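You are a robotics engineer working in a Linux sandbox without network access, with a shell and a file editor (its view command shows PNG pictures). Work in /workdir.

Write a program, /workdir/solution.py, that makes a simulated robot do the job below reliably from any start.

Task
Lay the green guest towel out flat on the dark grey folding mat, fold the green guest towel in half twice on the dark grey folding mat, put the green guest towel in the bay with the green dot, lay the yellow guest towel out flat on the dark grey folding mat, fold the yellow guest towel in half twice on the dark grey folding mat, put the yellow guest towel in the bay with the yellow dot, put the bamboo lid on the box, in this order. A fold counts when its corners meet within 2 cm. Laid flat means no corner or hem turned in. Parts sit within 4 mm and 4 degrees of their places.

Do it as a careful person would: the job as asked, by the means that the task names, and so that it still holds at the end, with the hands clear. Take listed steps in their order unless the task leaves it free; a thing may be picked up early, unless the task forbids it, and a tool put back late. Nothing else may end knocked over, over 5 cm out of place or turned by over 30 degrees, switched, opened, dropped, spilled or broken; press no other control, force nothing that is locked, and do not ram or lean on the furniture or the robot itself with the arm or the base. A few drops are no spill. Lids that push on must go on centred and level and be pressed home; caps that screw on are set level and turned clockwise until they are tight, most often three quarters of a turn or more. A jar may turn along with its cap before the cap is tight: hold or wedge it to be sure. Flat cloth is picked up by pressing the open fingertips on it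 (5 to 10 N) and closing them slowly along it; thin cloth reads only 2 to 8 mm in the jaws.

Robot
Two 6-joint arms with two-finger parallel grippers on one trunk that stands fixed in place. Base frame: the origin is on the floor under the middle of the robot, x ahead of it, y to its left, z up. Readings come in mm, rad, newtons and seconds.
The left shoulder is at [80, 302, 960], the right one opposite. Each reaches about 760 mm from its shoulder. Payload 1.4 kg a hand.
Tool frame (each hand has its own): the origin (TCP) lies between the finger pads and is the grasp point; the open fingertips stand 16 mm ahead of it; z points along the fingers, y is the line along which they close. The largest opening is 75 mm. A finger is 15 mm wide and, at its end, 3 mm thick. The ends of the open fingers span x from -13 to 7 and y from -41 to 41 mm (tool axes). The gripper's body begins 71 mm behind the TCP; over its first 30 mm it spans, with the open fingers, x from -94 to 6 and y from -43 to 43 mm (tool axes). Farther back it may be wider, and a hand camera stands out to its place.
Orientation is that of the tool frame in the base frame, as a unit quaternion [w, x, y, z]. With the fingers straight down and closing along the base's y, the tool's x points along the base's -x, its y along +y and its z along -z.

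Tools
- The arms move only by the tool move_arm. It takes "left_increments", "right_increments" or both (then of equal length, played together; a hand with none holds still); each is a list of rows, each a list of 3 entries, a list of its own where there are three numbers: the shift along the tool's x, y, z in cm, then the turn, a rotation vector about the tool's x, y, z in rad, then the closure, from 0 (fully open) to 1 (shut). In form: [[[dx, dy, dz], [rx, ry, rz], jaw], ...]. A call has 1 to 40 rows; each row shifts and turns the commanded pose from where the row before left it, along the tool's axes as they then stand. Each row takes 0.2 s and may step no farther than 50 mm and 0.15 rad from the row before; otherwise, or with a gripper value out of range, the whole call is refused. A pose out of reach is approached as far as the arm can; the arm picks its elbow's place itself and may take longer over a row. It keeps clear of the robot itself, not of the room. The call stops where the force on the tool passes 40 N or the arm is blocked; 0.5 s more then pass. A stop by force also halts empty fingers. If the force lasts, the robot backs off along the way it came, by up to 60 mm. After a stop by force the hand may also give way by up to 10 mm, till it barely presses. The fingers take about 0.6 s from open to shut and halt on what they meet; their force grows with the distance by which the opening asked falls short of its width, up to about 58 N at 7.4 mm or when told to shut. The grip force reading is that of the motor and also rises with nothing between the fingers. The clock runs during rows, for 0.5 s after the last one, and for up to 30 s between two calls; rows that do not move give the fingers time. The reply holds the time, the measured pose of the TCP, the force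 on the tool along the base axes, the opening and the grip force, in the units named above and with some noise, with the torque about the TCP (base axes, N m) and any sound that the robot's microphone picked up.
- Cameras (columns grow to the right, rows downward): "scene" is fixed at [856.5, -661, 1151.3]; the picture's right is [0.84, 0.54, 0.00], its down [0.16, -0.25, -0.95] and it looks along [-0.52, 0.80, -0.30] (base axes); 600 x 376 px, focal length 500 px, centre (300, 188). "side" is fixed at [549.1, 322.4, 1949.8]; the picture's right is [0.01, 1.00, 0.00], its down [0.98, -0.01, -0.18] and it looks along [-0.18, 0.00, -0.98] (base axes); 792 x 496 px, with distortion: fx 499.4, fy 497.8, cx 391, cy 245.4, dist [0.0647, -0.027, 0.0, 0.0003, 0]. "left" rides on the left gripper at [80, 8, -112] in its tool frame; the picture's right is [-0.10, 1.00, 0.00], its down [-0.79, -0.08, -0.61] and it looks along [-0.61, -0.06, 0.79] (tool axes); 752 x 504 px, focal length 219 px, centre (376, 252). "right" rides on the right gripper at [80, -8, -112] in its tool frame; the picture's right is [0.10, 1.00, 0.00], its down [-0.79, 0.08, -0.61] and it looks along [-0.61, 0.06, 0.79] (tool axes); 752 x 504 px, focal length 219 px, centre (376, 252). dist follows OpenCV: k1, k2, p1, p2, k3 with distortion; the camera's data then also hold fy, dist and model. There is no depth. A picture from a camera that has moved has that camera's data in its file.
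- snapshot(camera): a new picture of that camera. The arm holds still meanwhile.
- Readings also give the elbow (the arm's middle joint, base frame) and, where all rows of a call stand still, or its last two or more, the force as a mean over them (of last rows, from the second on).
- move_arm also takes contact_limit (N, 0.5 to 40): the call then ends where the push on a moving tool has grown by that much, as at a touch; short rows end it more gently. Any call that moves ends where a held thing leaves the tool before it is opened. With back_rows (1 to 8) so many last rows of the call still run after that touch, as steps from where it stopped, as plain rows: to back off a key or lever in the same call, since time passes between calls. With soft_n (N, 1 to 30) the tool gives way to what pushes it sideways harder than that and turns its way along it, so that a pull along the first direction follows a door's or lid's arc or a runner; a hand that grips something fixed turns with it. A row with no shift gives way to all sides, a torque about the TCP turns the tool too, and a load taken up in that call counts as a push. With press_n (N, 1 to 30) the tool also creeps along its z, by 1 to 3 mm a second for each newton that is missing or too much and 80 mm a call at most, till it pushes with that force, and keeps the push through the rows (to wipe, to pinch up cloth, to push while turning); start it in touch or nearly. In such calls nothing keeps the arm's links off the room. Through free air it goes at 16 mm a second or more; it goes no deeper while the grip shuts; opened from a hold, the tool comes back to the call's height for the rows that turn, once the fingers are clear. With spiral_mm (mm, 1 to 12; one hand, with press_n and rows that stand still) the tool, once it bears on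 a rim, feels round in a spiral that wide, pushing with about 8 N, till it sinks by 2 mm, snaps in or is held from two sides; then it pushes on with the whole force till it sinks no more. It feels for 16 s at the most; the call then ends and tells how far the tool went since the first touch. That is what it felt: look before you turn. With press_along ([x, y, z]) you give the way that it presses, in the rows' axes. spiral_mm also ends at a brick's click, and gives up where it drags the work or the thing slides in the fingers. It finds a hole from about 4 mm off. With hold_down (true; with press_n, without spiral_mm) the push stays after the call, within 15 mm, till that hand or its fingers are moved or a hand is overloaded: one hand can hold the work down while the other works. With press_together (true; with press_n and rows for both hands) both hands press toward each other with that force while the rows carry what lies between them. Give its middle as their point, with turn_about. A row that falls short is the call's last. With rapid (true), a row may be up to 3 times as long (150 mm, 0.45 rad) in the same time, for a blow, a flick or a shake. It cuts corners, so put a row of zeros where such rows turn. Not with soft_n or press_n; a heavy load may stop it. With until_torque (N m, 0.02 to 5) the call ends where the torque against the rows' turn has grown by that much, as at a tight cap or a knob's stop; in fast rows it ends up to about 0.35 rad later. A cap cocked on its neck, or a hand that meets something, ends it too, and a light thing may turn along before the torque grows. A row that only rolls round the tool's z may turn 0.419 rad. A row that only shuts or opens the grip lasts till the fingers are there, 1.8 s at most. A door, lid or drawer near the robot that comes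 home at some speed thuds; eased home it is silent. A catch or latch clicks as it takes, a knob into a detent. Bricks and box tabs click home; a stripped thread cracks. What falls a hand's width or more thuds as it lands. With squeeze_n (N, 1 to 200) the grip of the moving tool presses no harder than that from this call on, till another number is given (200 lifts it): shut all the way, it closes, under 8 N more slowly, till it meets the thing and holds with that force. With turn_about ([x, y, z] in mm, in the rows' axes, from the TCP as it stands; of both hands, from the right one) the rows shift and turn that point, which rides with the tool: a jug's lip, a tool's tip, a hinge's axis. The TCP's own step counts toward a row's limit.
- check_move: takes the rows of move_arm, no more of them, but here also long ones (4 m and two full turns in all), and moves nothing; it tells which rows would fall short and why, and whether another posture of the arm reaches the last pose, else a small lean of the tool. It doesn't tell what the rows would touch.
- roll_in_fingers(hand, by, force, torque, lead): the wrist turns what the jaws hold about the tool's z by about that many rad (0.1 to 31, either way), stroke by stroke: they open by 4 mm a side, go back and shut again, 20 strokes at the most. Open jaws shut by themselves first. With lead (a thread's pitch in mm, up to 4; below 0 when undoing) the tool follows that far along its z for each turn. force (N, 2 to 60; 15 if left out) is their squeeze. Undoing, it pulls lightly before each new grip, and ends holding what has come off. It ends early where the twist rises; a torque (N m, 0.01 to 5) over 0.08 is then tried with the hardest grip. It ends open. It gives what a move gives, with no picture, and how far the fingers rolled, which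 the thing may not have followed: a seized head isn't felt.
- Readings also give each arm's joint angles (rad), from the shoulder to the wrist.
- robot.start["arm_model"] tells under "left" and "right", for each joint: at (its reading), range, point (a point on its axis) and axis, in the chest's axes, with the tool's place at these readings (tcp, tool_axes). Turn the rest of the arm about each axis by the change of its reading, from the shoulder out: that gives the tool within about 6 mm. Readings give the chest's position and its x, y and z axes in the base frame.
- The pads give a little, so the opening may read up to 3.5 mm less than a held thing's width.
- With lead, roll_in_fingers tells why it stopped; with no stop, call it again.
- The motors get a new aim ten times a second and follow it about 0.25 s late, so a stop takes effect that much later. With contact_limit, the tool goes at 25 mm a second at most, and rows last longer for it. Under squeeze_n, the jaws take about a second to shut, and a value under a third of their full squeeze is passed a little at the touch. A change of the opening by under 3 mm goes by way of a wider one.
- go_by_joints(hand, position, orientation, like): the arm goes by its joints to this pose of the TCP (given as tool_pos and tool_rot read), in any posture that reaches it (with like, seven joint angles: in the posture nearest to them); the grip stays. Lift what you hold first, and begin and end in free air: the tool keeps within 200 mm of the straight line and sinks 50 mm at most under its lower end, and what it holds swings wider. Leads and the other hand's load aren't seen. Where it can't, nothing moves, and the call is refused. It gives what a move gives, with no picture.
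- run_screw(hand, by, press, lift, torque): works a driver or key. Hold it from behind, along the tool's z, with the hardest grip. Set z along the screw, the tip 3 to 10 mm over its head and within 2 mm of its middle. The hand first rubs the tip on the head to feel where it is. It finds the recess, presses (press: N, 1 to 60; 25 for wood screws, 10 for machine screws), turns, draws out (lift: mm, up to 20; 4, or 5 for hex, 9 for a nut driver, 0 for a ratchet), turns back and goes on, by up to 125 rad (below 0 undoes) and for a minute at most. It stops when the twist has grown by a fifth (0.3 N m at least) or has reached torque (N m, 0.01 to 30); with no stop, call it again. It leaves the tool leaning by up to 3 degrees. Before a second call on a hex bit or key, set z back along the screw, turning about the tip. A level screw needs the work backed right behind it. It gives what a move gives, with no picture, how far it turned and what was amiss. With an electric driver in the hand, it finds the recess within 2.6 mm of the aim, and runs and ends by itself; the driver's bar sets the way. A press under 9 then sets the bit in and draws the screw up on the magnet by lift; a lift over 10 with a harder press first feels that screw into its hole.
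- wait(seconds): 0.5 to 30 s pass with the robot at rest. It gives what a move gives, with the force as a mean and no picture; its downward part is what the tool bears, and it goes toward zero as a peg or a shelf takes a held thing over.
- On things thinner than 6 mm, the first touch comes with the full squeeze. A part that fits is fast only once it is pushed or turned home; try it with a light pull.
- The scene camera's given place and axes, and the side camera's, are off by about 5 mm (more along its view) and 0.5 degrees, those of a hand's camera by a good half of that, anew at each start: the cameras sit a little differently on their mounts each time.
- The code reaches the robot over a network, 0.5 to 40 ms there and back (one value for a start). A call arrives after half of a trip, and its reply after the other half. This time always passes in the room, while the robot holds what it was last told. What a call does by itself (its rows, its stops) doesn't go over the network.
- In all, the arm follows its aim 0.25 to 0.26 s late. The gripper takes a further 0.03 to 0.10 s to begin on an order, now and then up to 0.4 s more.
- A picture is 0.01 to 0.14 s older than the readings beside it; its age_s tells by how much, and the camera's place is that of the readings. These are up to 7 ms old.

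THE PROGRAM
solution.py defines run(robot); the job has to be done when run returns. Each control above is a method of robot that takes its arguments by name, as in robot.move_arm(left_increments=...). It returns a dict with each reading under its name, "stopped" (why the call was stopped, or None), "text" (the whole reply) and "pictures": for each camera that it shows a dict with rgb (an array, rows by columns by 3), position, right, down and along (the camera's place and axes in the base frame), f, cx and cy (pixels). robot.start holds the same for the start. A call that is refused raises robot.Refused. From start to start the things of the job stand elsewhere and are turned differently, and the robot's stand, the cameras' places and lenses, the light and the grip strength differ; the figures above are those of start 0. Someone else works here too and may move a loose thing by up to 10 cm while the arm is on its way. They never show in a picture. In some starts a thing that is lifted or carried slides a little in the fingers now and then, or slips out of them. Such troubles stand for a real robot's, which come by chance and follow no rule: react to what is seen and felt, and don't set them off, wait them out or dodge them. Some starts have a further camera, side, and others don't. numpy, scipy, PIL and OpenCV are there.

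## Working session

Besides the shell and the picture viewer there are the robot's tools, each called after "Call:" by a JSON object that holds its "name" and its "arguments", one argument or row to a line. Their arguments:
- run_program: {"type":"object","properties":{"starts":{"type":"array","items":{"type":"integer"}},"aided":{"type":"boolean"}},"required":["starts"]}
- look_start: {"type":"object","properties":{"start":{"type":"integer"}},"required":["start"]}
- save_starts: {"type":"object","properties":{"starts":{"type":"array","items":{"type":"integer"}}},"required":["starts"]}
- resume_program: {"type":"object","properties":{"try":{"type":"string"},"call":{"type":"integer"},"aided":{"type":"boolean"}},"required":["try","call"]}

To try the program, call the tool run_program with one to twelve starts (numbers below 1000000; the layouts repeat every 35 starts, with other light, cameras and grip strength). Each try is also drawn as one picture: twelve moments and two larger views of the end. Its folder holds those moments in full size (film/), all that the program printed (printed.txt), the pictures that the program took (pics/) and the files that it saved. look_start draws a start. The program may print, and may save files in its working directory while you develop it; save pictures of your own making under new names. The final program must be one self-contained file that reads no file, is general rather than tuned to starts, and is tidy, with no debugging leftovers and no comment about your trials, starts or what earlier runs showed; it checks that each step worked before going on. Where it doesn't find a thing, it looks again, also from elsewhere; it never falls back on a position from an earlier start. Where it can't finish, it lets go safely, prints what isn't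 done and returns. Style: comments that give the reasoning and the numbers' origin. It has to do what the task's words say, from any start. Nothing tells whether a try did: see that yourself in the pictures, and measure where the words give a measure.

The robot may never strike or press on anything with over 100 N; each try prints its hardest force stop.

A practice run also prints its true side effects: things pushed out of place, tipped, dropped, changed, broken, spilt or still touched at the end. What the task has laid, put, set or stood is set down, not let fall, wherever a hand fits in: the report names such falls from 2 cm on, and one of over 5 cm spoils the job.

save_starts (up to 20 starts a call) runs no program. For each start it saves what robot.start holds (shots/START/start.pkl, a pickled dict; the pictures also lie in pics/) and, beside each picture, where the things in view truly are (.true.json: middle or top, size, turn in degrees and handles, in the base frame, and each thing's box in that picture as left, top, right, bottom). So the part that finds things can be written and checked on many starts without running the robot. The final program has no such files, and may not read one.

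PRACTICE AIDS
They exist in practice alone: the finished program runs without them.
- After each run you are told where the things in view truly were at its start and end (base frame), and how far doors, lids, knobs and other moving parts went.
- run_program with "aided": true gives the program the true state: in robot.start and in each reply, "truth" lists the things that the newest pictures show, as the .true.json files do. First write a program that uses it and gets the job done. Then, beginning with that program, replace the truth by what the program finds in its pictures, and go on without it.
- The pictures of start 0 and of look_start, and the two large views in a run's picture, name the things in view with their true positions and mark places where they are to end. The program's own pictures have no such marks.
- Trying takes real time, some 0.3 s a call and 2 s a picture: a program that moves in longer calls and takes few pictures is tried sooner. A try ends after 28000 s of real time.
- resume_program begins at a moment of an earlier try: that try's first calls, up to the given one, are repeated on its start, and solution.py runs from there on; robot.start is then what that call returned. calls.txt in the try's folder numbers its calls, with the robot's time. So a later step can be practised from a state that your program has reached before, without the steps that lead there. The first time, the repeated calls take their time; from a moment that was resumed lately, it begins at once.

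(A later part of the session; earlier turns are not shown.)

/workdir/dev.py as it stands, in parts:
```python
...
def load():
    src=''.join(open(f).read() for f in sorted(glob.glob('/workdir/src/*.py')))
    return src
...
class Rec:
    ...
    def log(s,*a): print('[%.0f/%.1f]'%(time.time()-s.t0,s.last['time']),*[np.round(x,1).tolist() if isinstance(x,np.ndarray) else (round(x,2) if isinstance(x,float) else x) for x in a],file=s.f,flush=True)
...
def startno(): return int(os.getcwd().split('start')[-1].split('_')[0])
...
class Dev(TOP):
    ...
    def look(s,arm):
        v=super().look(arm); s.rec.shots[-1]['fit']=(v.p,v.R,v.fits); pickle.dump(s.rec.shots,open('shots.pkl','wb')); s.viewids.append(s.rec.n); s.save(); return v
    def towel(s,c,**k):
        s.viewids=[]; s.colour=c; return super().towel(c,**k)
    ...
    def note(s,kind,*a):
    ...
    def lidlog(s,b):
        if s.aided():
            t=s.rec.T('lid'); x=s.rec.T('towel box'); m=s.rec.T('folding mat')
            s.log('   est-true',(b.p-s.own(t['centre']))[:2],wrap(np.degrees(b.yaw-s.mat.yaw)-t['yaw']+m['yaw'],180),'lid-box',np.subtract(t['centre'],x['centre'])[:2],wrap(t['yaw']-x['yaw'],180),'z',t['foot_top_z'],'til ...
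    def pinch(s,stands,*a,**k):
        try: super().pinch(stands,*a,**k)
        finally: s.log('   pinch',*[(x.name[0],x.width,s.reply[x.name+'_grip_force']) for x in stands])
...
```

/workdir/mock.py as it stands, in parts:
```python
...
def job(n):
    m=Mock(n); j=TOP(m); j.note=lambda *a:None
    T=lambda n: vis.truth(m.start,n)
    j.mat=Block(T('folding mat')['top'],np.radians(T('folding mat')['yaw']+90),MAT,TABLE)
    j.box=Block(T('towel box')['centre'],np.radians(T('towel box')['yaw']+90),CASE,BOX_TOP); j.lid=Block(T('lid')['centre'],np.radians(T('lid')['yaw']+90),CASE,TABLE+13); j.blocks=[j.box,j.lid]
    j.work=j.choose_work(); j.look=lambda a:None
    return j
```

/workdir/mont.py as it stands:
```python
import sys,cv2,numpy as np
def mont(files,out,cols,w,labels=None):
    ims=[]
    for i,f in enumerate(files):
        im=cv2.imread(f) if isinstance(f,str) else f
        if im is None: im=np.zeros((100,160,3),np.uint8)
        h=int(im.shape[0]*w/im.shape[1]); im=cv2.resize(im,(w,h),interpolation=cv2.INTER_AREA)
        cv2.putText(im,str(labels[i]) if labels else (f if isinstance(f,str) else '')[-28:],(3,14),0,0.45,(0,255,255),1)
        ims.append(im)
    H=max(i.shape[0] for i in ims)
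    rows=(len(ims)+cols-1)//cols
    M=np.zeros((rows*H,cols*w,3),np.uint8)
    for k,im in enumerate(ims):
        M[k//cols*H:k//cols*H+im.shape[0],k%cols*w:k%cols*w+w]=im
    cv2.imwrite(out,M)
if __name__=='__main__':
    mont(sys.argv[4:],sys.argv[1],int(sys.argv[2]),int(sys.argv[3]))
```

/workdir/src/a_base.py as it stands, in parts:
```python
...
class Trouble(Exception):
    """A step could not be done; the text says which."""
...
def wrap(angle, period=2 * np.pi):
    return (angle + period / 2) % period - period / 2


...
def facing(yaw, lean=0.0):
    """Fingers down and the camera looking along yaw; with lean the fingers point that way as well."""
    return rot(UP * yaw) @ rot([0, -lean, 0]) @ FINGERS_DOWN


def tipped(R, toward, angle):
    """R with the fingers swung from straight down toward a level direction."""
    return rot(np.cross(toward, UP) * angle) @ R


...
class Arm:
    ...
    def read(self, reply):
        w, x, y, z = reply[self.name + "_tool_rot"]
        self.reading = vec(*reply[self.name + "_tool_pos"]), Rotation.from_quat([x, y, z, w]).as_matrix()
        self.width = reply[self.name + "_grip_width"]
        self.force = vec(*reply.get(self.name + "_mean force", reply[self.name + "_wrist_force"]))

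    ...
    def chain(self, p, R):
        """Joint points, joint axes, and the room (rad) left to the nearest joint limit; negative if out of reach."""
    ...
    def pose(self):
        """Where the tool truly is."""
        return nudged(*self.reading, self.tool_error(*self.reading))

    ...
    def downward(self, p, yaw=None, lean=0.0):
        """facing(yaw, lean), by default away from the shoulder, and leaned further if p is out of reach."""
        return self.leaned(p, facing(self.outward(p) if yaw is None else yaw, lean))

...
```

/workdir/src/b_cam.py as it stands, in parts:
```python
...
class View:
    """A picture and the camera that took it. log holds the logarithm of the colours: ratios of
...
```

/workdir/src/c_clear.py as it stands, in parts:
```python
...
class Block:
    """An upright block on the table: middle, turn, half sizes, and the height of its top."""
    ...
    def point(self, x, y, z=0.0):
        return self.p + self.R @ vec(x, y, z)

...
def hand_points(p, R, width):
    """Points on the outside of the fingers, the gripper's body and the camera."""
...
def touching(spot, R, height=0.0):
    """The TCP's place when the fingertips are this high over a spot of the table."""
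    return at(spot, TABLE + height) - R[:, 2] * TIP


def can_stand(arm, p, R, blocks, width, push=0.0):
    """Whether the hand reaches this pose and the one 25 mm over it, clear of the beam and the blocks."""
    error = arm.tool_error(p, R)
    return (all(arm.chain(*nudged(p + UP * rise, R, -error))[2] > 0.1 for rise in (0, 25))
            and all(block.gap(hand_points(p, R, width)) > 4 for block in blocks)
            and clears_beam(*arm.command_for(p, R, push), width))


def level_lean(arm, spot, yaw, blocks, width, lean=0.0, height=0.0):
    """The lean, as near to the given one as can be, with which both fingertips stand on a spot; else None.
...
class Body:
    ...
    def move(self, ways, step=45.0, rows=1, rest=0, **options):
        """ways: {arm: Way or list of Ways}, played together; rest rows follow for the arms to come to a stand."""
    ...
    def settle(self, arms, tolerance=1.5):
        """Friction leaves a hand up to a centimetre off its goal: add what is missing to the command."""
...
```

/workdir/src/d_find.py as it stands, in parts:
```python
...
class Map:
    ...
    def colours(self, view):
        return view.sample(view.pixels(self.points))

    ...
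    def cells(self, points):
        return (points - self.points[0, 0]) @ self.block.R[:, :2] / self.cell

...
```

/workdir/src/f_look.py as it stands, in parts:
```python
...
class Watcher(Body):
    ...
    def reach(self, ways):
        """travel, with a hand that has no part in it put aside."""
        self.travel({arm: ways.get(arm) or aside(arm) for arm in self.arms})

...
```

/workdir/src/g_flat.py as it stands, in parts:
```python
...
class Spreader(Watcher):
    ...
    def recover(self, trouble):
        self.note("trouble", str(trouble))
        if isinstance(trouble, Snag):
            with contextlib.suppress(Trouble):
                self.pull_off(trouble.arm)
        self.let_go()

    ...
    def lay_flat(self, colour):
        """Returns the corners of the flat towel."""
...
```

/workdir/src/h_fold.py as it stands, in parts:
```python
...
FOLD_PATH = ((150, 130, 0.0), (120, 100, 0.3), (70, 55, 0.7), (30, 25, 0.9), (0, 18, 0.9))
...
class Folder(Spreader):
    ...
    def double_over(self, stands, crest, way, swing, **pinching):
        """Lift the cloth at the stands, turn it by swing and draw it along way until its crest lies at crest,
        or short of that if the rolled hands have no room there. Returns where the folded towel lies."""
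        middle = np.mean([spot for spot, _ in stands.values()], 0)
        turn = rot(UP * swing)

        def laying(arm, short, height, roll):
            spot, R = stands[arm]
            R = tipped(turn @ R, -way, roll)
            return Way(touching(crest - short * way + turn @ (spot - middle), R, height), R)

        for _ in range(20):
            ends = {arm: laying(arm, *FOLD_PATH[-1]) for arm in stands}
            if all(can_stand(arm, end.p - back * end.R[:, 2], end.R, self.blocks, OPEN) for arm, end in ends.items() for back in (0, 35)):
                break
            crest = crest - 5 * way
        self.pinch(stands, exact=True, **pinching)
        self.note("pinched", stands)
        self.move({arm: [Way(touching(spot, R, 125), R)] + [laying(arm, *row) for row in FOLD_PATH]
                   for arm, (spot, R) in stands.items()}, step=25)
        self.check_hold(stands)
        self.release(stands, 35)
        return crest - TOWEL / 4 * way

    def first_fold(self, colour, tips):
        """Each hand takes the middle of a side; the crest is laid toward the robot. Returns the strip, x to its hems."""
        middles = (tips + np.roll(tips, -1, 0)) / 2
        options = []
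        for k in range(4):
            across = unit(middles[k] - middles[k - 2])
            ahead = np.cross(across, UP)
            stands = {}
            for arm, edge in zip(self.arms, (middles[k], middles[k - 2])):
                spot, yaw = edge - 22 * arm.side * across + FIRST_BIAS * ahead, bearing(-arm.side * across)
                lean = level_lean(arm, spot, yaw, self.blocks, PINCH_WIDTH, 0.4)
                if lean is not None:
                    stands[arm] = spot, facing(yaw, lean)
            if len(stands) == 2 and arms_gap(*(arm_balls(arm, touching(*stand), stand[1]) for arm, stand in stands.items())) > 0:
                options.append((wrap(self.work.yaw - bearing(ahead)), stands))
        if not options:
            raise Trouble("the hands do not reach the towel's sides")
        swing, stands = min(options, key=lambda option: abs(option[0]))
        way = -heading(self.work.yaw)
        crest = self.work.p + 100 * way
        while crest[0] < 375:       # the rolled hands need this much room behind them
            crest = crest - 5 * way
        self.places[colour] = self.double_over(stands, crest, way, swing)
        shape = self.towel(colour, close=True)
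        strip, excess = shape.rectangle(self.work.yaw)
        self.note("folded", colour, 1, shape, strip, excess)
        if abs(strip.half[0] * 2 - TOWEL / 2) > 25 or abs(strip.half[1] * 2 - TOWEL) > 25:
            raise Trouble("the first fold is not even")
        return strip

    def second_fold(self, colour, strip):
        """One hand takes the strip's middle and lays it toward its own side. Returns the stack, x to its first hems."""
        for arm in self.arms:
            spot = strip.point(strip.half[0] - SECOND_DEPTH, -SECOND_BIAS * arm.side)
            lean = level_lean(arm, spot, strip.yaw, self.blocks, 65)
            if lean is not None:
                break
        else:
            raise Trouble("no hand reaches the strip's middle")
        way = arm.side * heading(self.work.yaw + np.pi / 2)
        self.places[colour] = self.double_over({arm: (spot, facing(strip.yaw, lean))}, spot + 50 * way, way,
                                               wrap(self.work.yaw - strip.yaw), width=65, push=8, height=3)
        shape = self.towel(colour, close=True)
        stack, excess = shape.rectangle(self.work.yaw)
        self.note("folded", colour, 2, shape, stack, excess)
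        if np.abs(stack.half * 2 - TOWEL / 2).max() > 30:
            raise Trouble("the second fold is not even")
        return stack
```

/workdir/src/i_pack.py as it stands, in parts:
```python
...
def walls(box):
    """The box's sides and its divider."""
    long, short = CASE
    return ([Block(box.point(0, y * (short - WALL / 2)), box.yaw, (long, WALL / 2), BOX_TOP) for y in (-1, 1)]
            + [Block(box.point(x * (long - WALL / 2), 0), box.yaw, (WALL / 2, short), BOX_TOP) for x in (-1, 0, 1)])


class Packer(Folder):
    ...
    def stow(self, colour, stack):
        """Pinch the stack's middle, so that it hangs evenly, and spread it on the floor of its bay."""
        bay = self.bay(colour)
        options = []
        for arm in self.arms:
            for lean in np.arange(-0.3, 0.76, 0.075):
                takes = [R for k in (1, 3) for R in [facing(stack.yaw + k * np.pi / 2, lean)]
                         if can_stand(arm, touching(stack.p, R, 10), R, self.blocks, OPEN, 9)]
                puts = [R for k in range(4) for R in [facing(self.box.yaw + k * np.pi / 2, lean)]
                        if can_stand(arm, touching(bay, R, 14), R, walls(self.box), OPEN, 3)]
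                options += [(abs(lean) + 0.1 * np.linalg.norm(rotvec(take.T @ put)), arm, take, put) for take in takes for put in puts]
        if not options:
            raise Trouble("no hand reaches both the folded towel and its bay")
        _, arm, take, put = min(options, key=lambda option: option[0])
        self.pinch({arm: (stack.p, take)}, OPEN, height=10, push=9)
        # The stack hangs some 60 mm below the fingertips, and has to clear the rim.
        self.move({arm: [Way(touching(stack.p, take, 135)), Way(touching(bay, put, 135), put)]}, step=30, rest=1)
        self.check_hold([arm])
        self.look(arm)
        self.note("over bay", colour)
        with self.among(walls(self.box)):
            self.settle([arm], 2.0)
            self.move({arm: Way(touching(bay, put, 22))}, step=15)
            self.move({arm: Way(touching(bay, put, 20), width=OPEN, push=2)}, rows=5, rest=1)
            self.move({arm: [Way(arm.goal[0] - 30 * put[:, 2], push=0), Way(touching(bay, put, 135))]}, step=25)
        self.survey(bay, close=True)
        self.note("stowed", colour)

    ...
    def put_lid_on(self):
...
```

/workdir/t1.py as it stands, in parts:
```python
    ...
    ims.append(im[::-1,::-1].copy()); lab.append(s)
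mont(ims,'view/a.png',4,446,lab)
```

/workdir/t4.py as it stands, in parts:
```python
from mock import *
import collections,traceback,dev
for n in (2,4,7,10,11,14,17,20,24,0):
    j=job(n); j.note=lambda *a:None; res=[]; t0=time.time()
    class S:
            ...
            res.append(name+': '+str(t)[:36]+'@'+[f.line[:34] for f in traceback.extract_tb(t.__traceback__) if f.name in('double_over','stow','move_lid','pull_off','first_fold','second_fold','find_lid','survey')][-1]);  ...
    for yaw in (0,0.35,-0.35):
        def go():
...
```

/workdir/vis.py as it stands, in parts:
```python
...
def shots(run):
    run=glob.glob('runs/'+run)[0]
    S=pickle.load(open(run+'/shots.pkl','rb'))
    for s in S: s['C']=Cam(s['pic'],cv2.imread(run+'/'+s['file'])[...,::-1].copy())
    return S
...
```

```bash
cd /workdir; python3 - <<'E'
def sub(f,a,b):
    s=open('src/'+f).read(); assert s.count(a)==1,(f,a); open('src/'+f,'w').write(s.replace(a,b))
s=open('src/i_pack.py').read()
a=s.index('            for lean in np.arange(-0.3, 0.76, 0.075):\n                takes'); b=s.index('        if not options:\n            raise Trouble("no hand reaches both')
s=s[:a]+'''            takes = [(yaw, level_lean(arm, stack.p, yaw, self.blocks, OPEN, 0, 10)) for yaw in stack.yaw + vec(1, 3) * np.pi / 2]
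            puts = [(yaw, level_lean(arm, bay, yaw, walls(self.box), OPEN, lean, 18))
                    for yaw in self.box.yaw + np.arange(4) * np.pi / 2 for _, lean in takes if lean is not None]
            options += [(abs(take[1]) + 2 * abs(take[1] - put[1]) + 0.1 * abs(wrap(take[0] - put[0])), arm, facing(*take), facing(*put))
                        for take in takes for put in puts if None not in take + put and abs(wrap(take[0] - put[0])) < 2]
'''+s[b:]
s=s.replace("_, arm, take, put = min(options, key=lambda option: option[0])","cost, arm, take, put = min(options, key=lambda option: option[0])\n        self.note('stow', cost, take[:, 2], put[:, 2])")
open('src/i_pack.py','w').write(s)
sub('h_fold.py','spot + 50 * way','spot + 100 * way')
E
sed -i 's/j.note=lambda \*a:None; res/j.note=lambda *a:a[0]=="stow" and res.append(np.round(np.r_[a[2][:2],a[3][:2]],1).tolist()); res/' t4.py; python3 t4.py
```

```text
2 [[-0.0, -0.1, -0.0, -0.1], 'f0.0 ok', [-0.0, -0.1, -0.0, -0.1], 'f0.3 ok', [-0.0, -0.1, -0.0, -0.1], 'f-0.3 ok', 'pull ok', 'lid ok'] True 15 255
4 [[-0.0, -0.1, -0.0, -0.1], 'f0.0 ok', [-0.0, -0.1, -0.0, -0.1], 'f0.3 ok', [-0.0, -0.1, -0.0, -0.1], 'f-0.3 ok', 'pull ok', 'lid ok'] True 12 247
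7 [[-0.0, -0.1, -0.0, -0.1], 'f0.0 ok', [-0.0, -0.1, -0.0, -0.1], 'f0.3 ok', [-0.0, -0.1, -0.0, -0.1], 'f-0.3 ok', 'pull ok', 'lid ok'] True 14 256
10 [[-0.0, -0.7, -0.0, -0.7], 'f0.0 ok', [0.0, 0.5, 0.0, 0.6], 'f0.3 ok', [0.0, 0.5, 0.0, 0.6], 'f-0.3 ok', 'pull ok', 'lid ok'] True 15 253
11 ['f0.0: no hand reaches both the folded towe@raise Trouble("no hand reaches bot', [0.0, 0.4, 0.0, 0.4], 'f0.3 ok', [0.0, 0.4, 0.0, 0.4], 'f-0.3 ok', 'pull ok', 'lid ok'] True 13 233
14 [[0.0, 0.0, 0.0, 0.0], 'f0.0 ok', [0.0, 0.0, 0.0, 0.0], 'f0.3 ok', [0.0, 0.0, 0.0, 0.0], 'f-0.3 ok', 'pull ok', 'lid ok'] True 12 257
17 [[-0.0, -0.6, -0.0, -0.6], 'f0.0 ok', [-0.0, -0.6, -0.0, -0.6], 'f0.3 ok', [-0.0, -0.6, -0.0, -0.6], 'f-0.3 ok', 'pull ok', 'lid ok'] True 6 253
20 [[-0.0, -0.1, 0.3, 0.0], 'f0.0 ok', [-0.0, -0.1, -0.0, -0.1], 'f0.3 ok', [-0.0, -0.1, -0.0, -0.1], 'f-0.3 ok', 'pull ok', 'lid ok'] True 8 246
24 ['f0.0: no hand reaches both the folded towe@raise Trouble("no hand reaches bot', [0.0, 0.4, 0.0, 0.6], 'f0.3 ok', [0.0, 0.4, 0.0, 0.6], 'f-0.3 ok', 'pull ok', 'lid ok'] True 7 231
0 ['f0.0: the hands do not reach the towel\'s s@raise Trouble("the hands do not re', 'f0.3: the left hand cannot reach [589. 290@self.move({arm: [Way(touching(spot', 'f-0.3: the hands do not reach the towel\'s s@raise Trouble("the hands do not re', 'pull: the left hand cannot reach [602. 407@self.move({arm: Way(p, facing(self', 'lid ok'] False 2 43
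```

```bash
cd /workdir; cat > t5.py <<'E'
from mock import *
j=job(11); L=j.left
print(j.work.p,j.box.p)
for p in (vec(450,-40,740),vec(450,-80,740),vec(420,-40,740)):
  for yaw in (-np.pi/2,0):
    print(p,yaw,level_lean(L,p,yaw,j.blocks,OPEN,0,10),[round(L.chain(touching(p,facing(yaw,l),35),facing(yaw,l))[2],2) for l in (0,.15,.3,.45,.6,.75)],[int(j.box.gap(hand_points(touching(p,facing(yaw,l),10),facing(yaw,l),OPEN))) for l in (0,.3,.6,.75)])
for yaw in (-np.pi/2,0,np.pi/2):
  print([level_lean(L,j.bay('yellow'),yaw,walls(j.box),OPEN,l,18) for l in (0,.3,.6)])
E
python3 t5.py
```

```text
[405. -55. 740.] [370. 215. 740.]
[450. -40. 740.] -1.5707963267948966 0.22500000000000003 [np.float64(-0.81), np.float64(0.09), np.float64(0.44), np.float64(0.67), np.float64(0.85), np.float64(0.92)] [108, 59, 12, 5]
[450. -40. 740.] 0 0.22500000000000003 [np.float64(-0.94), np.float64(0.08), np.float64(0.48), np.float64(0.73), np.float64(0.93), np.float64(1.0)] [110, 109, 106, 105]
[450. -80. 740.] -1.5707963267948966 0.37500000000000017 [np.float64(-1.75), np.float64(-0.85), np.float64(0.09), np.float64(0.45), np.float64(0.69), np.float64(0.87)] [136, 88, 51, 45]
[450. -80. 740.] 0 0.3000000000000001 [np.float64(-1.77), np.float64(-0.85), np.float64(0.1), np.float64(0.47), np.float64(0.71), np.float64(0.89)] [149, 148, 146, 145]
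[420. -40. 740.] -1.5707963267948966 0.07500000000000012 [np.float64(-0.03), np.float64(0.4), np.float64(0.66), np.float64(0.86), np.float64(1.02), np.float64(0.94)] [108, 59, 12, 5]
[420. -40. 740.] 0 0.07500000000000012 [np.float64(-0.09), np.float64(0.4), np.float64(0.67), np.float64(0.88), np.float64(1.05), np.float64(0.97)] [110, 109, 106, 105]
[np.float64(5.551115123125783e-17), np.float64(0.3000000000000001), np.float64(0.6000000000000003)]
[np.float64(5.551115123125783e-17), np.float64(0.3000000000000001), np.float64(0.6000000000000003)]
[np.float64(5.551115123125783e-17), np.float64(0.3000000000000001), np.float64(0.5250000000000001)]
```

```bash
cd /workdir; sed -i 's/j.stow(.green. if yaw else .yellow.,st)/res.append(st.p[:2].astype(int).tolist()); &/' t4.py; sed -i 's/for n in (2,4,7,10,11,14,17,20,24,0)/for n in map(int,sys.argv[1:])/; s/^import collections/import sys,collections/; s/for yaw in (0,0.35,-0.35)/for yaw in (0,0.35)/' t4.py; python3 t4.py 10 11 17 24 2
```

```text
10 [[550, -25], [-0.0, -0.7, -0.0, -0.7], 'f0.0 ok', [550, -25], [0.0, 0.5, 0.0, 0.6], 'f0.3 ok', 'pull ok', 'lid ok'] True 10 194
11 [[550, -70], 'f0.0: no hand reaches both the folded towe@raise Trouble("no hand reaches bot', [550, -70], [0.0, 0.4, 0.0, 0.4], 'f0.3 ok', 'pull ok', 'lid ok'] True 7 174
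17 [[550, 9], [-0.0, -0.6, -0.0, -0.6], 'f0.0 ok', [550, 9], [-0.0, -0.6, -0.0, -0.6], 'f0.3 ok', 'pull ok', 'lid ok'] True 6 194
24 [[550, -80], 'f0.0: no hand reaches both the folded towe@raise Trouble("no hand reaches bot', [550, -80], [0.0, 0.4, 0.0, 0.6], 'f0.3 ok', 'pull ok', 'lid ok'] True 7 173
2 [[550, 74], [-0.0, -0.1, -0.0, -0.1], 'f0.0 ok', [550, 74], [-0.0, -0.1, -0.0, -0.1], 'f0.3 ok', 'pull ok', 'lid ok'] True 10 194
```

```bash
cd /workdir; python3 - <<'E'
s=open('src/h_fold.py').read()
a=s.index('        def laying(arm'); b=s.index('        self.pinch(stands, exact')
s=s[:a]+'''        def laying(arm, crest, short, height, roll):
            spot, R = stands[arm]
            R = tipped(turn @ R, -way, roll)
            return Way(touching(crest - short * way + turn @ (spot - middle), R, height), R)

        def has_room(crest):
            return all(can_stand(arm, end.p - back * end.R[:, 2], end.R, self.blocks, OPEN)
                       for arm in stands for end in [laying(arm, crest, *FOLD_PATH[-1])] for back in (0, 35))

        shifts = [short * -way + beside * np.cross(UP, way) for short in range(0, 131, 10) for beside in range(-90, 91, 10)]
        crest = next(filter(has_room, crest + sorted(shifts, key=np.linalg.norm)), None)
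        if crest is None:
            raise Trouble("no room to lay the fold down")
'''+s[b:]
s=s.replace("laying(arm, *row)","laying(arm, crest, *row)").replace("or short of that if the rolled hands have no room there.","or as near to that as the rolled hands have room.")
s=s.replace("lean = level_lean(arm, spot, yaw, self.blocks, PINCH_WIDTH, 0.4)","lean = level_lean(arm, spot, yaw, self.blocks, PINCH_WIDTH, 0.3)")
open('src/h_fold.py','w').write(s)
E
python3 t4.py 10 11 17 24 2 7 14 20
```

```text
10 [[460, -20], [-0.0, -0.1, -0.0, -0.1], 'f0.0 ok', [460, -20], [-0.0, -0.1, -0.0, -0.1], 'f0.3 ok', 'pull ok', 'lid ok'] True 6 190
11 [[460, -80], [-0.0, -0.4, -0.0, -0.4], 'f0.0 ok', [460, -80], [-0.0, -0.4, -0.0, -0.4], 'f0.3 ok', 'pull ok', 'lid ok'] True 6 190
17 [[450, 24], [0.0, 0.0, 0.0, 0.0], 'f0.0 ok', [450, 24], [0.0, 0.0, 0.0, 0.0], 'f0.3 ok', 'pull ok', 'lid ok'] True 5 190
24 [[460, -80], [-0.0, -0.4, -0.0, -0.4], 'f0.0 ok', [460, -80], [-0.0, -0.4, -0.0, -0.4], 'f0.3 ok', 'pull ok', 'lid ok'] True 5 189
2 [[450, 74], [0.0, 0.0, 0.0, 0.0], 'f0.0 ok', [450, 74], [0.0, 0.0, 0.0, 0.0], 'f0.3 ok', 'pull ok', 'lid ok'] True 5 190
7 [[450, 74], [0.0, 0.0, 0.0, 0.0], 'f0.0 ok', [450, 74], [0.0, 0.0, 0.0, 0.0], 'f0.3 ok', 'pull ok', 'lid ok'] True 5 191
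14 [[450, 74], [0.0, 0.0, 0.0, 0.0], 'f0.0 ok', [450, 74], [0.0, 0.0, 0.0, 0.0], 'f0.3 ok', 'pull ok', 'lid ok'] True 7 192
20 [[450, -30], [-0.0, -0.1, 0.3, 0.0], 'f0.0 ok', [450, -30], [-0.0, -0.1, -0.0, -0.1], 'f0.3 ok', 'pull ok', 'lid ok'] True 5 189
```

```bash
cd /workdir; cat > solution.py <<'E'
import sys,re; sys.path.insert(0,'/workdir')
from dev import *
def run(robot):
    if startno()==24:
        d=Dev(robot,('018_start24',77)); d.left.jaw=d.right.jaw=0; d.rec.quiet=False
        try: d.towel('green')
        except Trouble as t: d.recover(t)
        sh=d.towel('green'); d.note('shape','green',sh,None); return
    d=Dev(robot,('018_start2',60))
    tips=d.lay_flat('green')
    d.stow('green',d.second_fold('green',d.first_fold('green',tips)))
    d.put_lid_on()
E

```

```text
(no output)
```

Call:
{"name": "resume_program", "arguments": {
  "try": "018_start2",
  "call": 60,
  "aided": true
}}

```text
start 2: the program ran to its end; ended at 235 s after 120 calls; force stops 0; side effects: none; picture: runs/027_start2/film.png
truly, at the start (base frame, mm): green guest towel middle [463.0, 152.0, 756.0], its own corners [[463.0, 207.0, 743.0], [392.0, 158.0, 743.0], [470.0, 22.0, 747.0], [580.0, 229.0, 777.0]], 44% lying open; dark grey folding mat top [415.0, 5.0, 740.0], turned -90.0 degrees; bay with the green dot top [335.0, 365.0, 746.0], turned -90.0 degrees; yellow guest towel middle [385.0, -138.0, 754.0], its own corners [[426.0, -129.0, 743.0], [338.0, -201.0, 743.0], [366.0, -108.0, 772.0], [508.0, -44.0, 743.0]], 49% lying open; bay with the yellow dot top [505.0, 365.0, 746.0], turned -90.0 degrees; bamboo lid middle [404.0, -323.0, 758.0], turned -85.0 degrees; bamboo towel box middle [420.0, 365.0, 767.0], turned -90.0 degrees
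truly, at the end (base frame, mm): green guest towel middle [339.0, 373.0, 764.0], its own corners [[375.0, 300.0, 749.0], [388.0, 302.0, 757.0], [392.0, 311.0, 764.0], [392.0, 328.0, 749.0]], 24% lying open; dark grey folding mat top [415.0, 5.0, 740.0], turned -90.0 degrees; bay with the green dot top [335.0, 365.0, 746.0], turned -90.0 degrees; yellow guest towel middle [356.0, -168.0, 759.0], its own corners [[422.0, -168.0, 743.0], [440.0, -166.0, 766.0], [382.0, -131.0, 743.0], [289.0, -126.0, 743.0]], 25% lying open; bay with the yellow dot top [505.0, 365.0, 746.0], turned -90.0 degrees; bamboo lid middle [419.0, 366.0, 807.0], turned -90.0 degrees; bamboo towel box middle [420.0, 365.0, 767.0], turned -90.0 degrees; red t-shirt middle [430.0, 628.0, 770.0], its own corners (two of the hem, then the upper outer ends) [[383.0, 793.0, 750.0], [447.0, 708.0, 810.0], [558.0, 671.0, 751.0], [331.0, 721.0, 782.0]], the middle of its top edge [493.0, 478.0, 752.0], 19% lying open
```

Call:
{"name": "resume_program", "arguments": {
  "try": "018_start24",
  "call": 77,
  "aided": true
}}

```text
start 24: the program crashed; ended at 158 s after 21 calls; force stops 0; side effects: towel green is still touched; picture: runs/028_start24/film.png
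truly, at the start (base frame, mm): green guest towel middle [544.0, 17.0, 759.0], its own corners [[536.0, 76.0, 743.0], [471.0, 21.0, 743.0], [553.0, -100.0, 743.0], [643.0, 99.0, 779.0]], 40% lying open; dark grey folding mat top [465.0, -145.0, 740.0], turned -90.0 degrees; bay with the green dot top [385.0, 215.0, 746.0], turned -90.0 degrees; yellow guest towel middle [427.0, -282.0, 754.0], its own corners [[472.0, -280.0, 743.0], [375.0, -340.0, 743.0], [416.0, -246.0, 769.0], [556.0, -195.0, 743.0]], 49% lying open; bay with the yellow dot top [555.0, 215.0, 746.0], turned -90.0 degrees; bamboo lid middle [449.0, -477.0, 758.0], turned -86.0 degrees; bamboo towel box middle [470.0, 215.0, 767.0], turned -90.0 degrees
truly, at the end (base frame, mm): green guest towel middle [423.0, -201.0, 927.0], its own corners [[467.0, -152.0, 802.0], [427.0, -205.0, 821.0], [382.0, -220.0, 928.0], [458.0, -219.0, 878.0]], 18% lying open; dark grey folding mat top [465.0, -145.0, 740.0], turned -90.0 degrees; bay with the green dot top [385.0, 215.0, 746.0], turned -90.0 degrees; yellow guest towel middle [397.0, -349.0, 757.0], its own corners [[494.0, -333.0, 743.0], [469.0, -365.0, 748.0], [471.0, -279.0, 743.0], [271.0, -324.0, 776.0]], 36% lying open; bay with the yellow dot top [555.0, 215.0, 746.0], turned -90.0 degrees; bamboo lid middle [449.0, -477.0, 758.0], turned -86.0 degrees; bamboo towel box middle [470.0, 215.0, 767.0], turned -90.0 degrees
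Traceback (most recent call last):
  File "solution.py", line 8, in run
    sh=d.towel('green'); d.note('shape','green',sh,None); return
  File "/workdir/dev.py", line 52, in towel
    s.viewids=[]; s.colour=c; return super().towel(c,**k)
                                     ~~~~~~~~~~~~~^^^^^^^
  File "src", line 1046, in towel
    raise Snag(arm)
dev.Snag: the towel clings to the right hand
```

```bash
cd /workdir; cat runs/027_start2/log.txt runs/028_start24/log.txt | cut -c1-220
```

```text
[5/90.5] SHAPE 1 #63 green area 1.04 whole open 0.99 top 748 sides [255, 256, 255, 247] diag 358 358
[48/103.1]    pinch ('l', 5.0, 37.6) ('r', 4.3, 35.5)
[53/103.1]    pinched: corners along closing line [-104, -112, 96, 101] miss [0, 1] [1, 1]
[97/114.1] FOLD1 #80 green size [122.0, 256.9] excess 2.51 area 0.507 yaw 1
[97/114.1]    F1 n [0, 4, -6, 1] e [131, -126, -131, 126] z [8, 8, 12, 12] xy 262 3d 262 0.5 768
[134/126.0]    pinch ('l', 8.7, 34.5)
[135/126.0]    pinched: corners along closing line [104, -96, -102, 99] miss [-2, 2]
[195/140.2] FOLD2 #96 green size [132.4, 128.2] excess 6.21 area 0.275 yaw 2
[195/140.2]    F2 n [-7, -4, 2, 9] e [-7, -11, -4, 22] z [3, 11, 21, 3] xy 36 3d 37 0.27 775
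[195/140.2]    stow 0.0 [0.0, 0.0, -1.0] [0.0, 0.0, -1.0]
[236/151.0]    pinch ('l', 16.4, 46.0)
[256/154.5]    over bay #104 n [-14, 8, 15, -9] e [-10, -10, 1, 18] z [115, 124, 131, 92] xy 33 3d 49 0.14 911
[286/164.6]    stowed #111 n [-12, 1, 5, 5] e [-10, -8, 0, 18] z [9, 17, 24, 9] xy 33 3d 33 0.24 788
[286/164.6]    off bay [4.5, 6.5]
[294/170.9] LID #115 score 1.05 doubt 0.77
[294/170.9]    est-true [-0.9, 1.3] 0.52 lid-box [-16.0, -688.0] 5.0 z [740.0, 775.0] tilt 0 box [5.0, 360.0]
[307/180.1]    knob 23.6
[312/181.2]    hand [397.2, -329.2, 812.4] F [0.3, -1.3, -2.8] w 23.6
[312/181.2]    est-true [23.5, 688.6] -4.95 lid-box [-24.0, -687.0] 5.0 z [771.0, 816.0] tilt 2 box [5.0, 360.0]
[330/188.7]    hand [413.7, 42.5, 810.0] F [3.0, 4.2, -2.7] w 23.6
[330/188.7]    est-true [6.5, 317.6] 0.05 lid-box [-7.0, -316.0] 0.0 z [773.0, 810.0] tilt 0 box [5.0, 360.0]
[336/193.8]    hand [413.5, 42.3, 788.1] F [3.1, 4.0, -2.8] w 23.6
[336/193.8]    est-true [6.5, 317.6] 0.05 lid-box [-7.0, -316.0] 0.0 z [750.0, 789.0] tilt 1 box [5.0, 360.0]
[340/195.6]    hand [413.0, 40.3, 774.5] F [-1.6, -2.6, 1.3] w 23.6
[340/195.6]    est-true [6.5, 318.6] 0.05 lid-box [-7.0, -317.0] 0.0 z [740.0, 775.0] tilt 0 box [5.0, 360.0]
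[351/203.0] LID #147 score 1.05 doubt 0.77
[351/203.0]    est-true [0.4, 1.0] 0.15 lid-box [-7.0, -317.0] 0.0 z [740.0, 775.0] tilt 0 box [5.0, 360.0]
[364/214.6]    knob 23.6
[367/215.7]    hand [410.9, 43.9, 809.8] F [1.8, -2.1, -3.9] w 23.6
[367/215.7]    est-true [10.5, 315.6] 0.05 lid-box [-11.0, -314.0] 0.0 z [769.0, 812.0] tilt 1 box [5.0, 360.0]
[380/223.8]    hand [420.0, 359.2, 857.0] F [2.8, 0.4, -3.1] w 23.6
[380/223.8]    est-true [0.5, 0.6] 0.05 lid-box [-1.0, 1.0] 0.0 z [821.0, 856.0] tilt 0 box [5.0, 360.0]
[384/226.6]    hand [420.6, 359.6, 835.2] F [-1.0, -1.1, -2.2] w 23.6
[384/226.6]    est-true [-0.5, -0.4] 0.05 lid-box [0.0, 2.0] 0.0 z [799.0, 835.0] tilt 0 box [5.0, 360.0]
[388/228.4]    hand [419.5, 359.8, 824.0] F [2.8, -0.2, 5.2] w 23.6
[388/228.4]    est-true [0.5, 0.6] 0.05 lid-box [-1.0, 1.0] 0.0 z [787.0, 827.0] tilt 1 box [5.0, 360.0]
[397/235.0] LID #180 score 1.06 doubt 0.76
[397/235.0]    est-true [-1.3, -1.1] 0.41 lid-box [-1.0, 1.0] 0.0 z [787.0, 827.0] tilt 1 box [5.0, 360.0]
[2/129.4] #78 L 2 [334, 82, 1046] F [0.8, -1.0, 0.9] w 75.1 0.0 R 2 [334, -190, 1044] F [1.0, 0.4, 0.4] w 74.8 0.0
[11/132.1] #81 L 7 [433, 12, 1049] F [0.9, 0.2, 1.0] w 75.1 0.0 R 7 [528, -361, 1045] F [-4.9, 1.4, -3.7] w 74.8 0.0
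[14/132.1]    trouble the towel clings to the right hand
[21/135.2] #84 L 10 [333, 36, 941] F [0.6, -2.4, 0.3] w 75.1 0.0 R 10 [404, -63, 1048] F [0.0, -0.5, -0.8] w 3.2 33.4
[27/137.3] #85 L 8 [428, -58, 905] F [-1.3, 1.4, 0.1] w 75.1 0.0
[37/139.7] #86 L 2 [428, -58, 904] F [0.1, 0.0, 0.7] w 7.8 38.0
[45/140.8] #87 R 1 [403, -63, 1048] F [-0.3, 0.1, -0.9] w 75.1 0.0
[73/146.4] #88 L 22 [405, 76, 979] F [3.0, -35.2, -1.0] w 4.6 54.6 R 22 [380, -172, 974] F [-2.5, 33.2, 1.8] w 74.0 0.1
[80/148.2] #89 L 5 [430, -70, 938] F [-1.1, -0.1, 0.4] w 4.6 55.0
[89/149.9] #90 L 6 [444, -101, 828] F [0.3, -4.8, 5.4] w 4.6 55.0
[95/151.3] #91 L 2 [427, -51, 788] F [-1.4, 0.2, 1.0] w 54.8 0.1 R 2 [410, -276, 927] F [0.6, 0.6, -1.3] w 54.8 0.1
[102/153.1] #92 L 6 [426, -19, 931] F [-3.7, 3.1, -1.1] w 54.8 0.1 R 6 [412, -310, 930] F [-1.2, 0.4, 0.4] w 54.8 0.0
[111/155.5] #93 L 8 [445, 25, 1047] F [-4.0, 4.2, -3.9] w 72.4 0.1 R 8 [534, -334, 1045] F [0.3, -0.6, 0.6] w 74.8 0.2
[121/157.9] #96 L 6 [376, 90, 1047] F [2.7, -2.3, 1.6] w 72.4 0.0 R 6 [386, -179, 1043] F [0.5, 0.2, -0.1] w 74.8 0.1
```

```bash
cd /workdir; ls runs/027_start2/s*.png | tr '\n' ' ' | sed 's#runs/027_start2/##g'; cat > top.py <<'E'
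"""top views of logged folds: top.py RUN [k]"""
import sys,glob,pickle
from dev import *
from mont import mont
def view(run,S,i):
    s=S[i-1]; v=View(dict(s['pic'],rgb=cv2.imread(run+'/'+s['file'])[...,::-1])); v.p,v.R=s['fit'][:2]; return v
def topview(v,p,yaw,half,z=748,cell=0.6):
    g=Map(Block(p,yaw,half,z),cell); im=np.exp(np.nan_to_num(g.colours(v)))-4
    return g,np.ascontiguousarray(np.clip(im*1.7,0,255).astype(np.uint8)[...,::-1])
if __name__=='__main__':
    ims=[];lab=[]
    for run in sorted(glob.glob('runs/'+sys.argv[1]+'*')):
        if not os.path.exists(run+'/folds.pkl'): continue
        S=pickle.load(open(run+'/shots.pkl','rb'))
        for f in pickle.load(open(run+'/folds.pkl','rb')):
            if len(sys.argv)>2 and str(f['k']) not in sys.argv[2]: continue
            for i in f['views'][:int(sys.argv[4]) if len(sys.argv)>4 else 2]:
                p,yaw,half=f['block']; g,im=topview(view(run,S,i),p,yaw,(90,90 if f['k']==2 else 150))
                if f['C'] is not None:
                    for k,c in enumerate(g.cells(f['C'])): cv2.circle(im,(int(c[1]),int(c[0])),2,(0,0,255),-1)
                ims.append(im); lab.append(run[5:].replace('_start','/')+' %s%d'%(f['colour'][0],f['call']))
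    cols=int(sys.argv[3]) if len(sys.argv)>3 else 4
    mont(ims,'view/a.png',cols,min(420,1500//cols),lab)
E
python3 top.py 027 12 4; python3 - <<'E'
import cv2,glob
from mont import mont
fs=sorted(glob.glob('/workdir/runs/027_start2/s0*.png'))
a=cv2.imread('/workdir/view/a.png')
sel=[fs[i] for i in (9,10,11,12,13,14,15,16)]
mont([cv2.convertScaleAbs(cv2.imread(f)[0:300,176:576],alpha=1.5) for f in sel],'/workdir/view/b.png',4,375,[f[-16:] for f in sel])
cv2.imwrite('/workdir/view/a.png',cv2.vconcat([a,cv2.imread('/workdir/view/b.png')]))
E
```

```text
s001__left.png s002__right.png s003__left.png s004__right.png s005__left.png s006__right.png s007__left.png s008__right.png s009__left.png s010__left.png s011__left.png s012__right.png s013__left.png s014__left.png s015__right.png s016__right.png s017__right.png s018__right.png s019__right.png s020__right.png s021__right.png s022__right.png s023__right.png s024__left.png s025__left.png s026__left.png s027__left.png s028__left.png s029__left.png s030__left.png s031__left.png s032__left.png s033__left.png 
```

View /workdir/view/a.png

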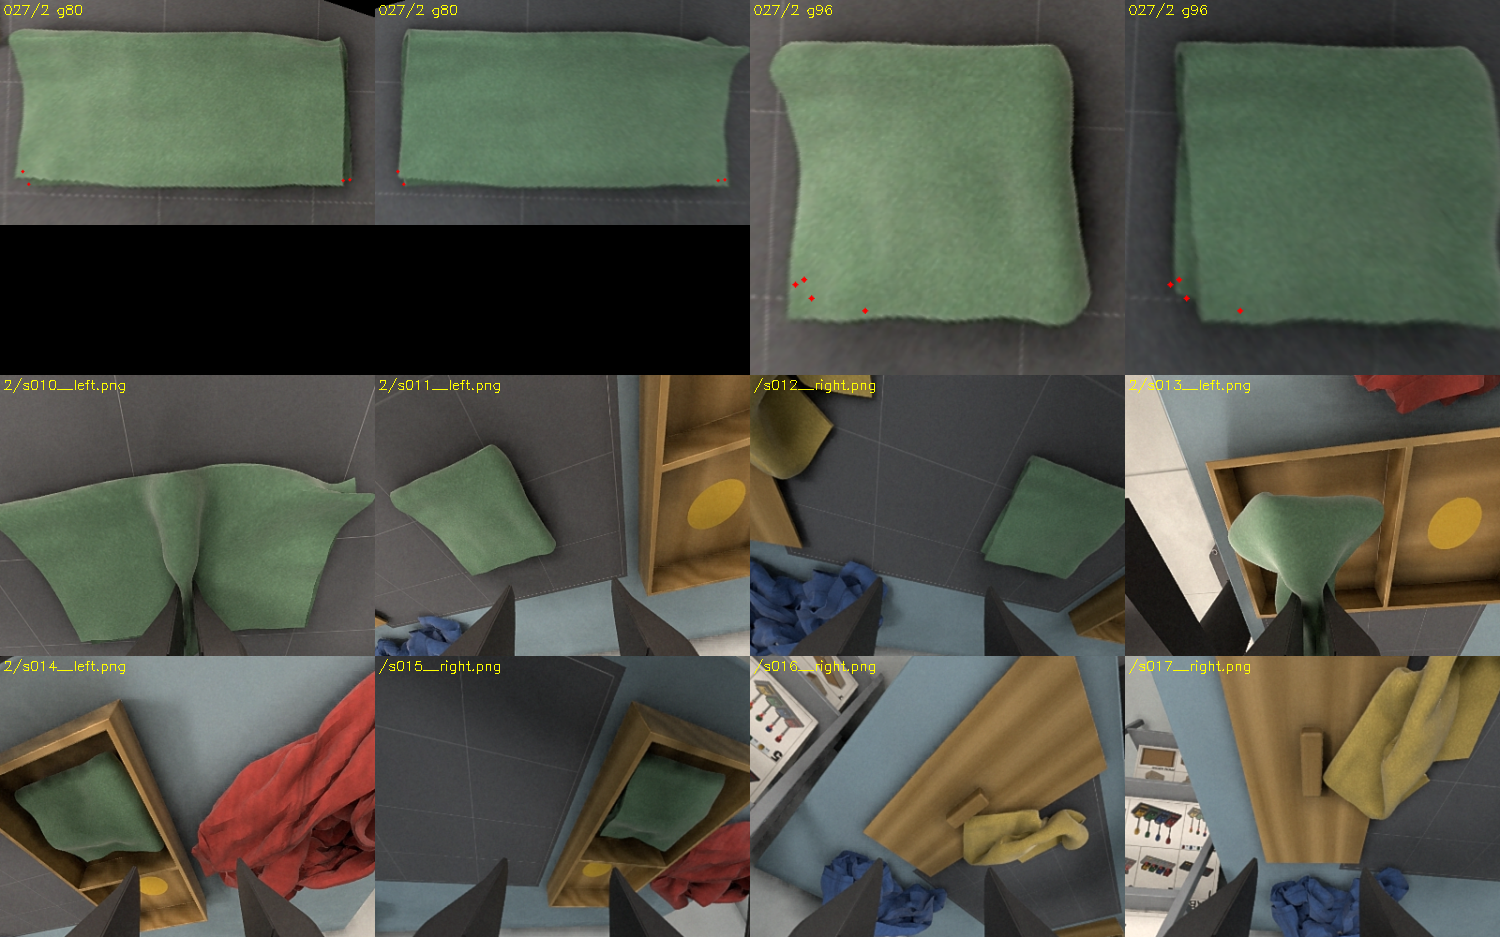

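```bash
cd /workdir; cat > solution.py <<'E'
import sys,re; sys.path.insert(0,'/workdir')
from dev import *
def run(robot):
    if startno()==24:
        d=Dev(robot,('018_start24',87)); d.right.jaw=0; d.left.jaw=1; d.rec.quiet=False
        L,R=d.arms
        for apart,yaw,lean in ((150,1.3,1.0),(250,1.45,1.3),(330,1.45,1.3),(390,1.45,1.3),(390,1.0,1.3),(390,1.6,1.3),(390,1.45,0.6),(390,.6,0.3),(430,1.45,1.3)):
            try: d.move({a:Way(d.work.point(-10,apart/2*a.side,190),facing(-a.side*yaw,lean) if a is R else facing(-1.2,1.0)) for a in d.arms},step=15,rest=1)
            except Trouble as t: d.log(t)
            d.log(apart,yaw,lean,np.linalg.norm(L.pose[0]-R.pose[0]))
        return
    d=Dev(robot,('027_start2',180)); L,R=d.arms; L.jaw=R.jaw=0; d.blocks=[d.box]
    d.lidlog(d.box)
    def side():
        p=d.box.point(-20,-120,60); d.reach({R:Way(p,R.downward(p,np.pi/2-.3,0.7),75)}); d.look(R); d.lidlog(d.box)
    side()
    for x in (-140,140):
        Rm=facing(0,0.3); s=d.box.point(x,0)
        d.reach({L:Way(touching(s,Rm,110),Rm,0)}); d.move({L:Way(touching(s,Rm,75))}); d.settle([L])
        d.move({L:Way(touching(s,Rm,60),push=10)},rows=3,rest=2); d.look(L); d.log('press',x,L.pose[0]+TIP*L.pose[1][:,2],L.force); d.lidlog(d.box)
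        d.move({L:Way(touching(s,Rm,110),push=0)}); d.look(L); d.lidlog(d.box)
    side()
E

```

```text
(no output)
```

Call:
{"name": "resume_program", "arguments": {
  "try": "027_start2",
  "call": 180,
  "aided": true
}}

```text
start 2: the program ran to its end; ended at 259 s after 20 calls; force stops 0; side effects: none; picture: runs/029_start2/film.png
truly, at the start (base frame, mm): green guest towel middle [463.0, 152.0, 756.0], its own corners [[463.0, 207.0, 743.0], [392.0, 158.0, 743.0], [470.0, 22.0, 747.0], [580.0, 229.0, 777.0]], 44% lying open; dark grey folding mat top [415.0, 5.0, 740.0], turned -90.0 degrees; bay with the green dot top [335.0, 365.0, 746.0], turned -90.0 degrees; yellow guest towel middle [385.0, -138.0, 754.0], its own corners [[426.0, -129.0, 743.0], [338.0, -201.0, 743.0], [366.0, -108.0, 772.0], [508.0, -44.0, 743.0]], 49% lying open; bay with the yellow dot top [505.0, 365.0, 746.0], turned -90.0 degrees; bamboo lid middle [404.0, -323.0, 758.0], turned -85.0 degrees; bamboo towel box middle [420.0, 365.0, 767.0], turned -90.0 degrees
truly, at the end (base frame, mm): green guest towel middle [339.0, 373.0, 764.0], its own corners [[375.0, 300.0, 749.0], [388.0, 302.0, 757.0], [392.0, 311.0, 764.0], [392.0, 328.0, 749.0]], 24% lying open; dark grey folding mat top [415.0, 5.0, 740.0], turned -90.0 degrees; bay with the green dot top [335.0, 365.0, 746.0], turned -90.0 degrees; yellow guest towel middle [356.0, -168.0, 759.0], its own corners [[422.0, -168.0, 743.0], [440.0, -166.0, 766.0], [382.0, -131.0, 743.0], [289.0, -126.0, 743.0]], 25% lying open; bay with the yellow dot top [505.0, 365.0, 746.0], turned -90.0 degrees; bamboo lid middle [420.0, 366.0, 804.0], turned -90.0 degrees; bamboo towel box middle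 [420.0, 365.0, 767.0], turned -90.0 degrees; red t-shirt middle [430.0, 628.0, 770.0], its own corners (two of the hem, then the upper outer ends) [[383.0, 793.0, 750.0], [447.0, 708.0, 810.0], [558.0, 671.0, 751.0], [331.0, 721.0, 782.0]], the middle of its top edge [493.0, 478.0, 752.0], 19% lying open
```

Call:
{"name": "resume_program", "arguments": {
  "try": "028_start24",
  "call": 87,
  "aided": true
}}

```text
start 24: the program ran to its end; ended at 152 s after 5 calls; force stops 0; side effects: towel green is still touched; picture: runs/030_start24/film.png
truly, at the start (base frame, mm): green guest towel middle [544.0, 17.0, 759.0], its own corners [[536.0, 76.0, 743.0], [471.0, 21.0, 743.0], [553.0, -100.0, 743.0], [643.0, 99.0, 779.0]], 40% lying open; dark grey folding mat top [465.0, -145.0, 740.0], turned -90.0 degrees; bay with the green dot top [385.0, 215.0, 746.0], turned -90.0 degrees; yellow guest towel middle [427.0, -282.0, 754.0], its own corners [[472.0, -280.0, 743.0], [375.0, -340.0, 743.0], [416.0, -246.0, 769.0], [556.0, -195.0, 743.0]], 49% lying open; bay with the yellow dot top [555.0, 215.0, 746.0], turned -90.0 degrees; bamboo lid middle [449.0, -477.0, 758.0], turned -86.0 degrees; bamboo towel box middle [470.0, 215.0, 767.0], turned -90.0 degrees
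truly, at the end (base frame, mm): green guest towel middle [426.0, -36.0, 922.0], its own corners [[403.0, 112.0, 906.0], [403.0, 37.0, 844.0], [434.0, -191.0, 835.0], [440.0, -9.0, 869.0]], 15% lying open; dark grey folding mat top [465.0, -145.0, 740.0], turned -90.0 degrees; bay with the green dot top [385.0, 215.0, 746.0], turned -90.0 degrees; yellow guest towel middle [397.0, -349.0, 757.0], its own corners [[493.0, -333.0, 743.0], [469.0, -365.0, 748.0], [470.0, -278.0, 743.0], [271.0, -324.0, 776.0]], 36% lying open; bay with the yellow dot top [555.0, 215.0, 746.0], turned -90.0 degrees; bamboo lid middle [449.0, -477.0, 758.0], turned -86.0 degrees; bamboo towel box middle [470.0, 215.0, 767.0], turned -90.0 degrees
```

```bash
cd /workdir; cat runs/029_start2/log.txt runs/030_start24/log.txt | cut -c1-200; python3 - <<'E'
import cv2,glob
from mont import mont
fs=sorted(glob.glob('/workdir/runs/029_start2/s0*right.png'))
mont([cv2.convertScaleAbs(cv2.imread(f)[60:260,76:676],alpha=1.5) for f in fs],'/workdir/view/a.png',1,1200,[f[-16:] for f in fs])
E
```

```text
[0/235.0]    est-true [0.5, 0.6] 0.05 lid-box [-1.0, 1.0] 0.0 z [787.0, 827.0] tilt 1 box [5.0, 360.0]
[5/238.8]    est-true [0.5, 0.6] 0.05 lid-box [-1.0, 1.0] 0.0 z [787.0, 827.0] tilt 1 box [5.0, 360.0]
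[14/245.0] press -140 [273.1, 355.9, 800.1] [-2.2, -0.4, 14.5]
[14/245.0]    est-true [-0.5, 0.6] 0.05 lid-box [0.0, 1.0] 0.0 z [787.0, 822.0] tilt 0 box [5.0, 360.0]
[17/246.1]    est-true [-0.5, 0.6] 0.05 lid-box [0.0, 1.0] 0.0 z [787.0, 822.0] tilt 0 box [5.0, 360.0]
[27/253.6] press 140 [555.7, 358.0, 798.7] [-2.6, -0.2, 10.3]
[27/253.6]    est-true [-0.5, 0.6] 0.05 lid-box [0.0, 1.0] 0.0 z [787.0, 822.0] tilt 0 box [5.0, 360.0]
[29/254.7]    est-true [-0.5, 0.6] 0.05 lid-box [0.0, 1.0] 0.0 z [787.0, 822.0] tilt 0 box [5.0, 360.0]
[34/258.5]    est-true [-0.5, 0.6] 0.05 lid-box [0.0, 1.0] 0.0 z [787.0, 822.0] tilt 0 box [5.0, 360.0]
[0/140.8] the arms would meet
[0/140.8] 150 1.3 1.0 139.57
[21/144.1] #88 L 13 [412, 34, 947] F [2.6, -15.2, -2.8] w 7.3 35.7 R 13 [400, -147, 948] F [-2.6, 13.9, 1.6] w 74.8 0.1
[21/144.1] 250 1.45 1.3 175.0
[27/145.4] #89 L 4 [411, 46, 959] F [4.9, -28.2, -2.0] w 7.3 34.8 R 4 [398, -165, 953] F [-6.7, 25.5, 3.3] w 74.5 0.0
[27/145.4] 330 1.45 1.3 205.17
[27/145.4] the right hand cannot reach [ 410. -251.  930.]
[27/145.4] 390 1.45 1.3 205.17
[36/147.5] #90 L 5 [400, 60, 970] F [2.8, -35.4, -1.9] w 4.6 55.3 R 5 [369, -175, 957] F [-1.0, 27.1, 1.7] w 74.2 0.0
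[36/147.5] 390 1.0 1.3 230.36
[36/147.5] the right hand cannot reach [ 410. -251.  930.]
[36/147.5] 390 1.6 1.3 230.36
[44/149.7] #91 L 8 [410, 77, 966] F [4.7, -25.1, -0.8] w 4.6 55.5 R 8 [400, -164, 962] F [-2.6, 23.2, 0.7] w 74.8 0.1
[44/149.7] 390 1.45 0.6 235.51
[56/151.9] #92 L 8 [411, 80, 962] F [5.4, -25.3, -1.9] w 4.6 55.2 R 8 [404, -137, 961] F [-5.4, 23.9, 1.6] w 73.4 0.1
[56/151.9] 390 0.6 0.3 211.94
[56/151.9] the right hand cannot reach [ 410. -271.  930.]
[56/151.9] 430 1.45 1.3 211.94
```

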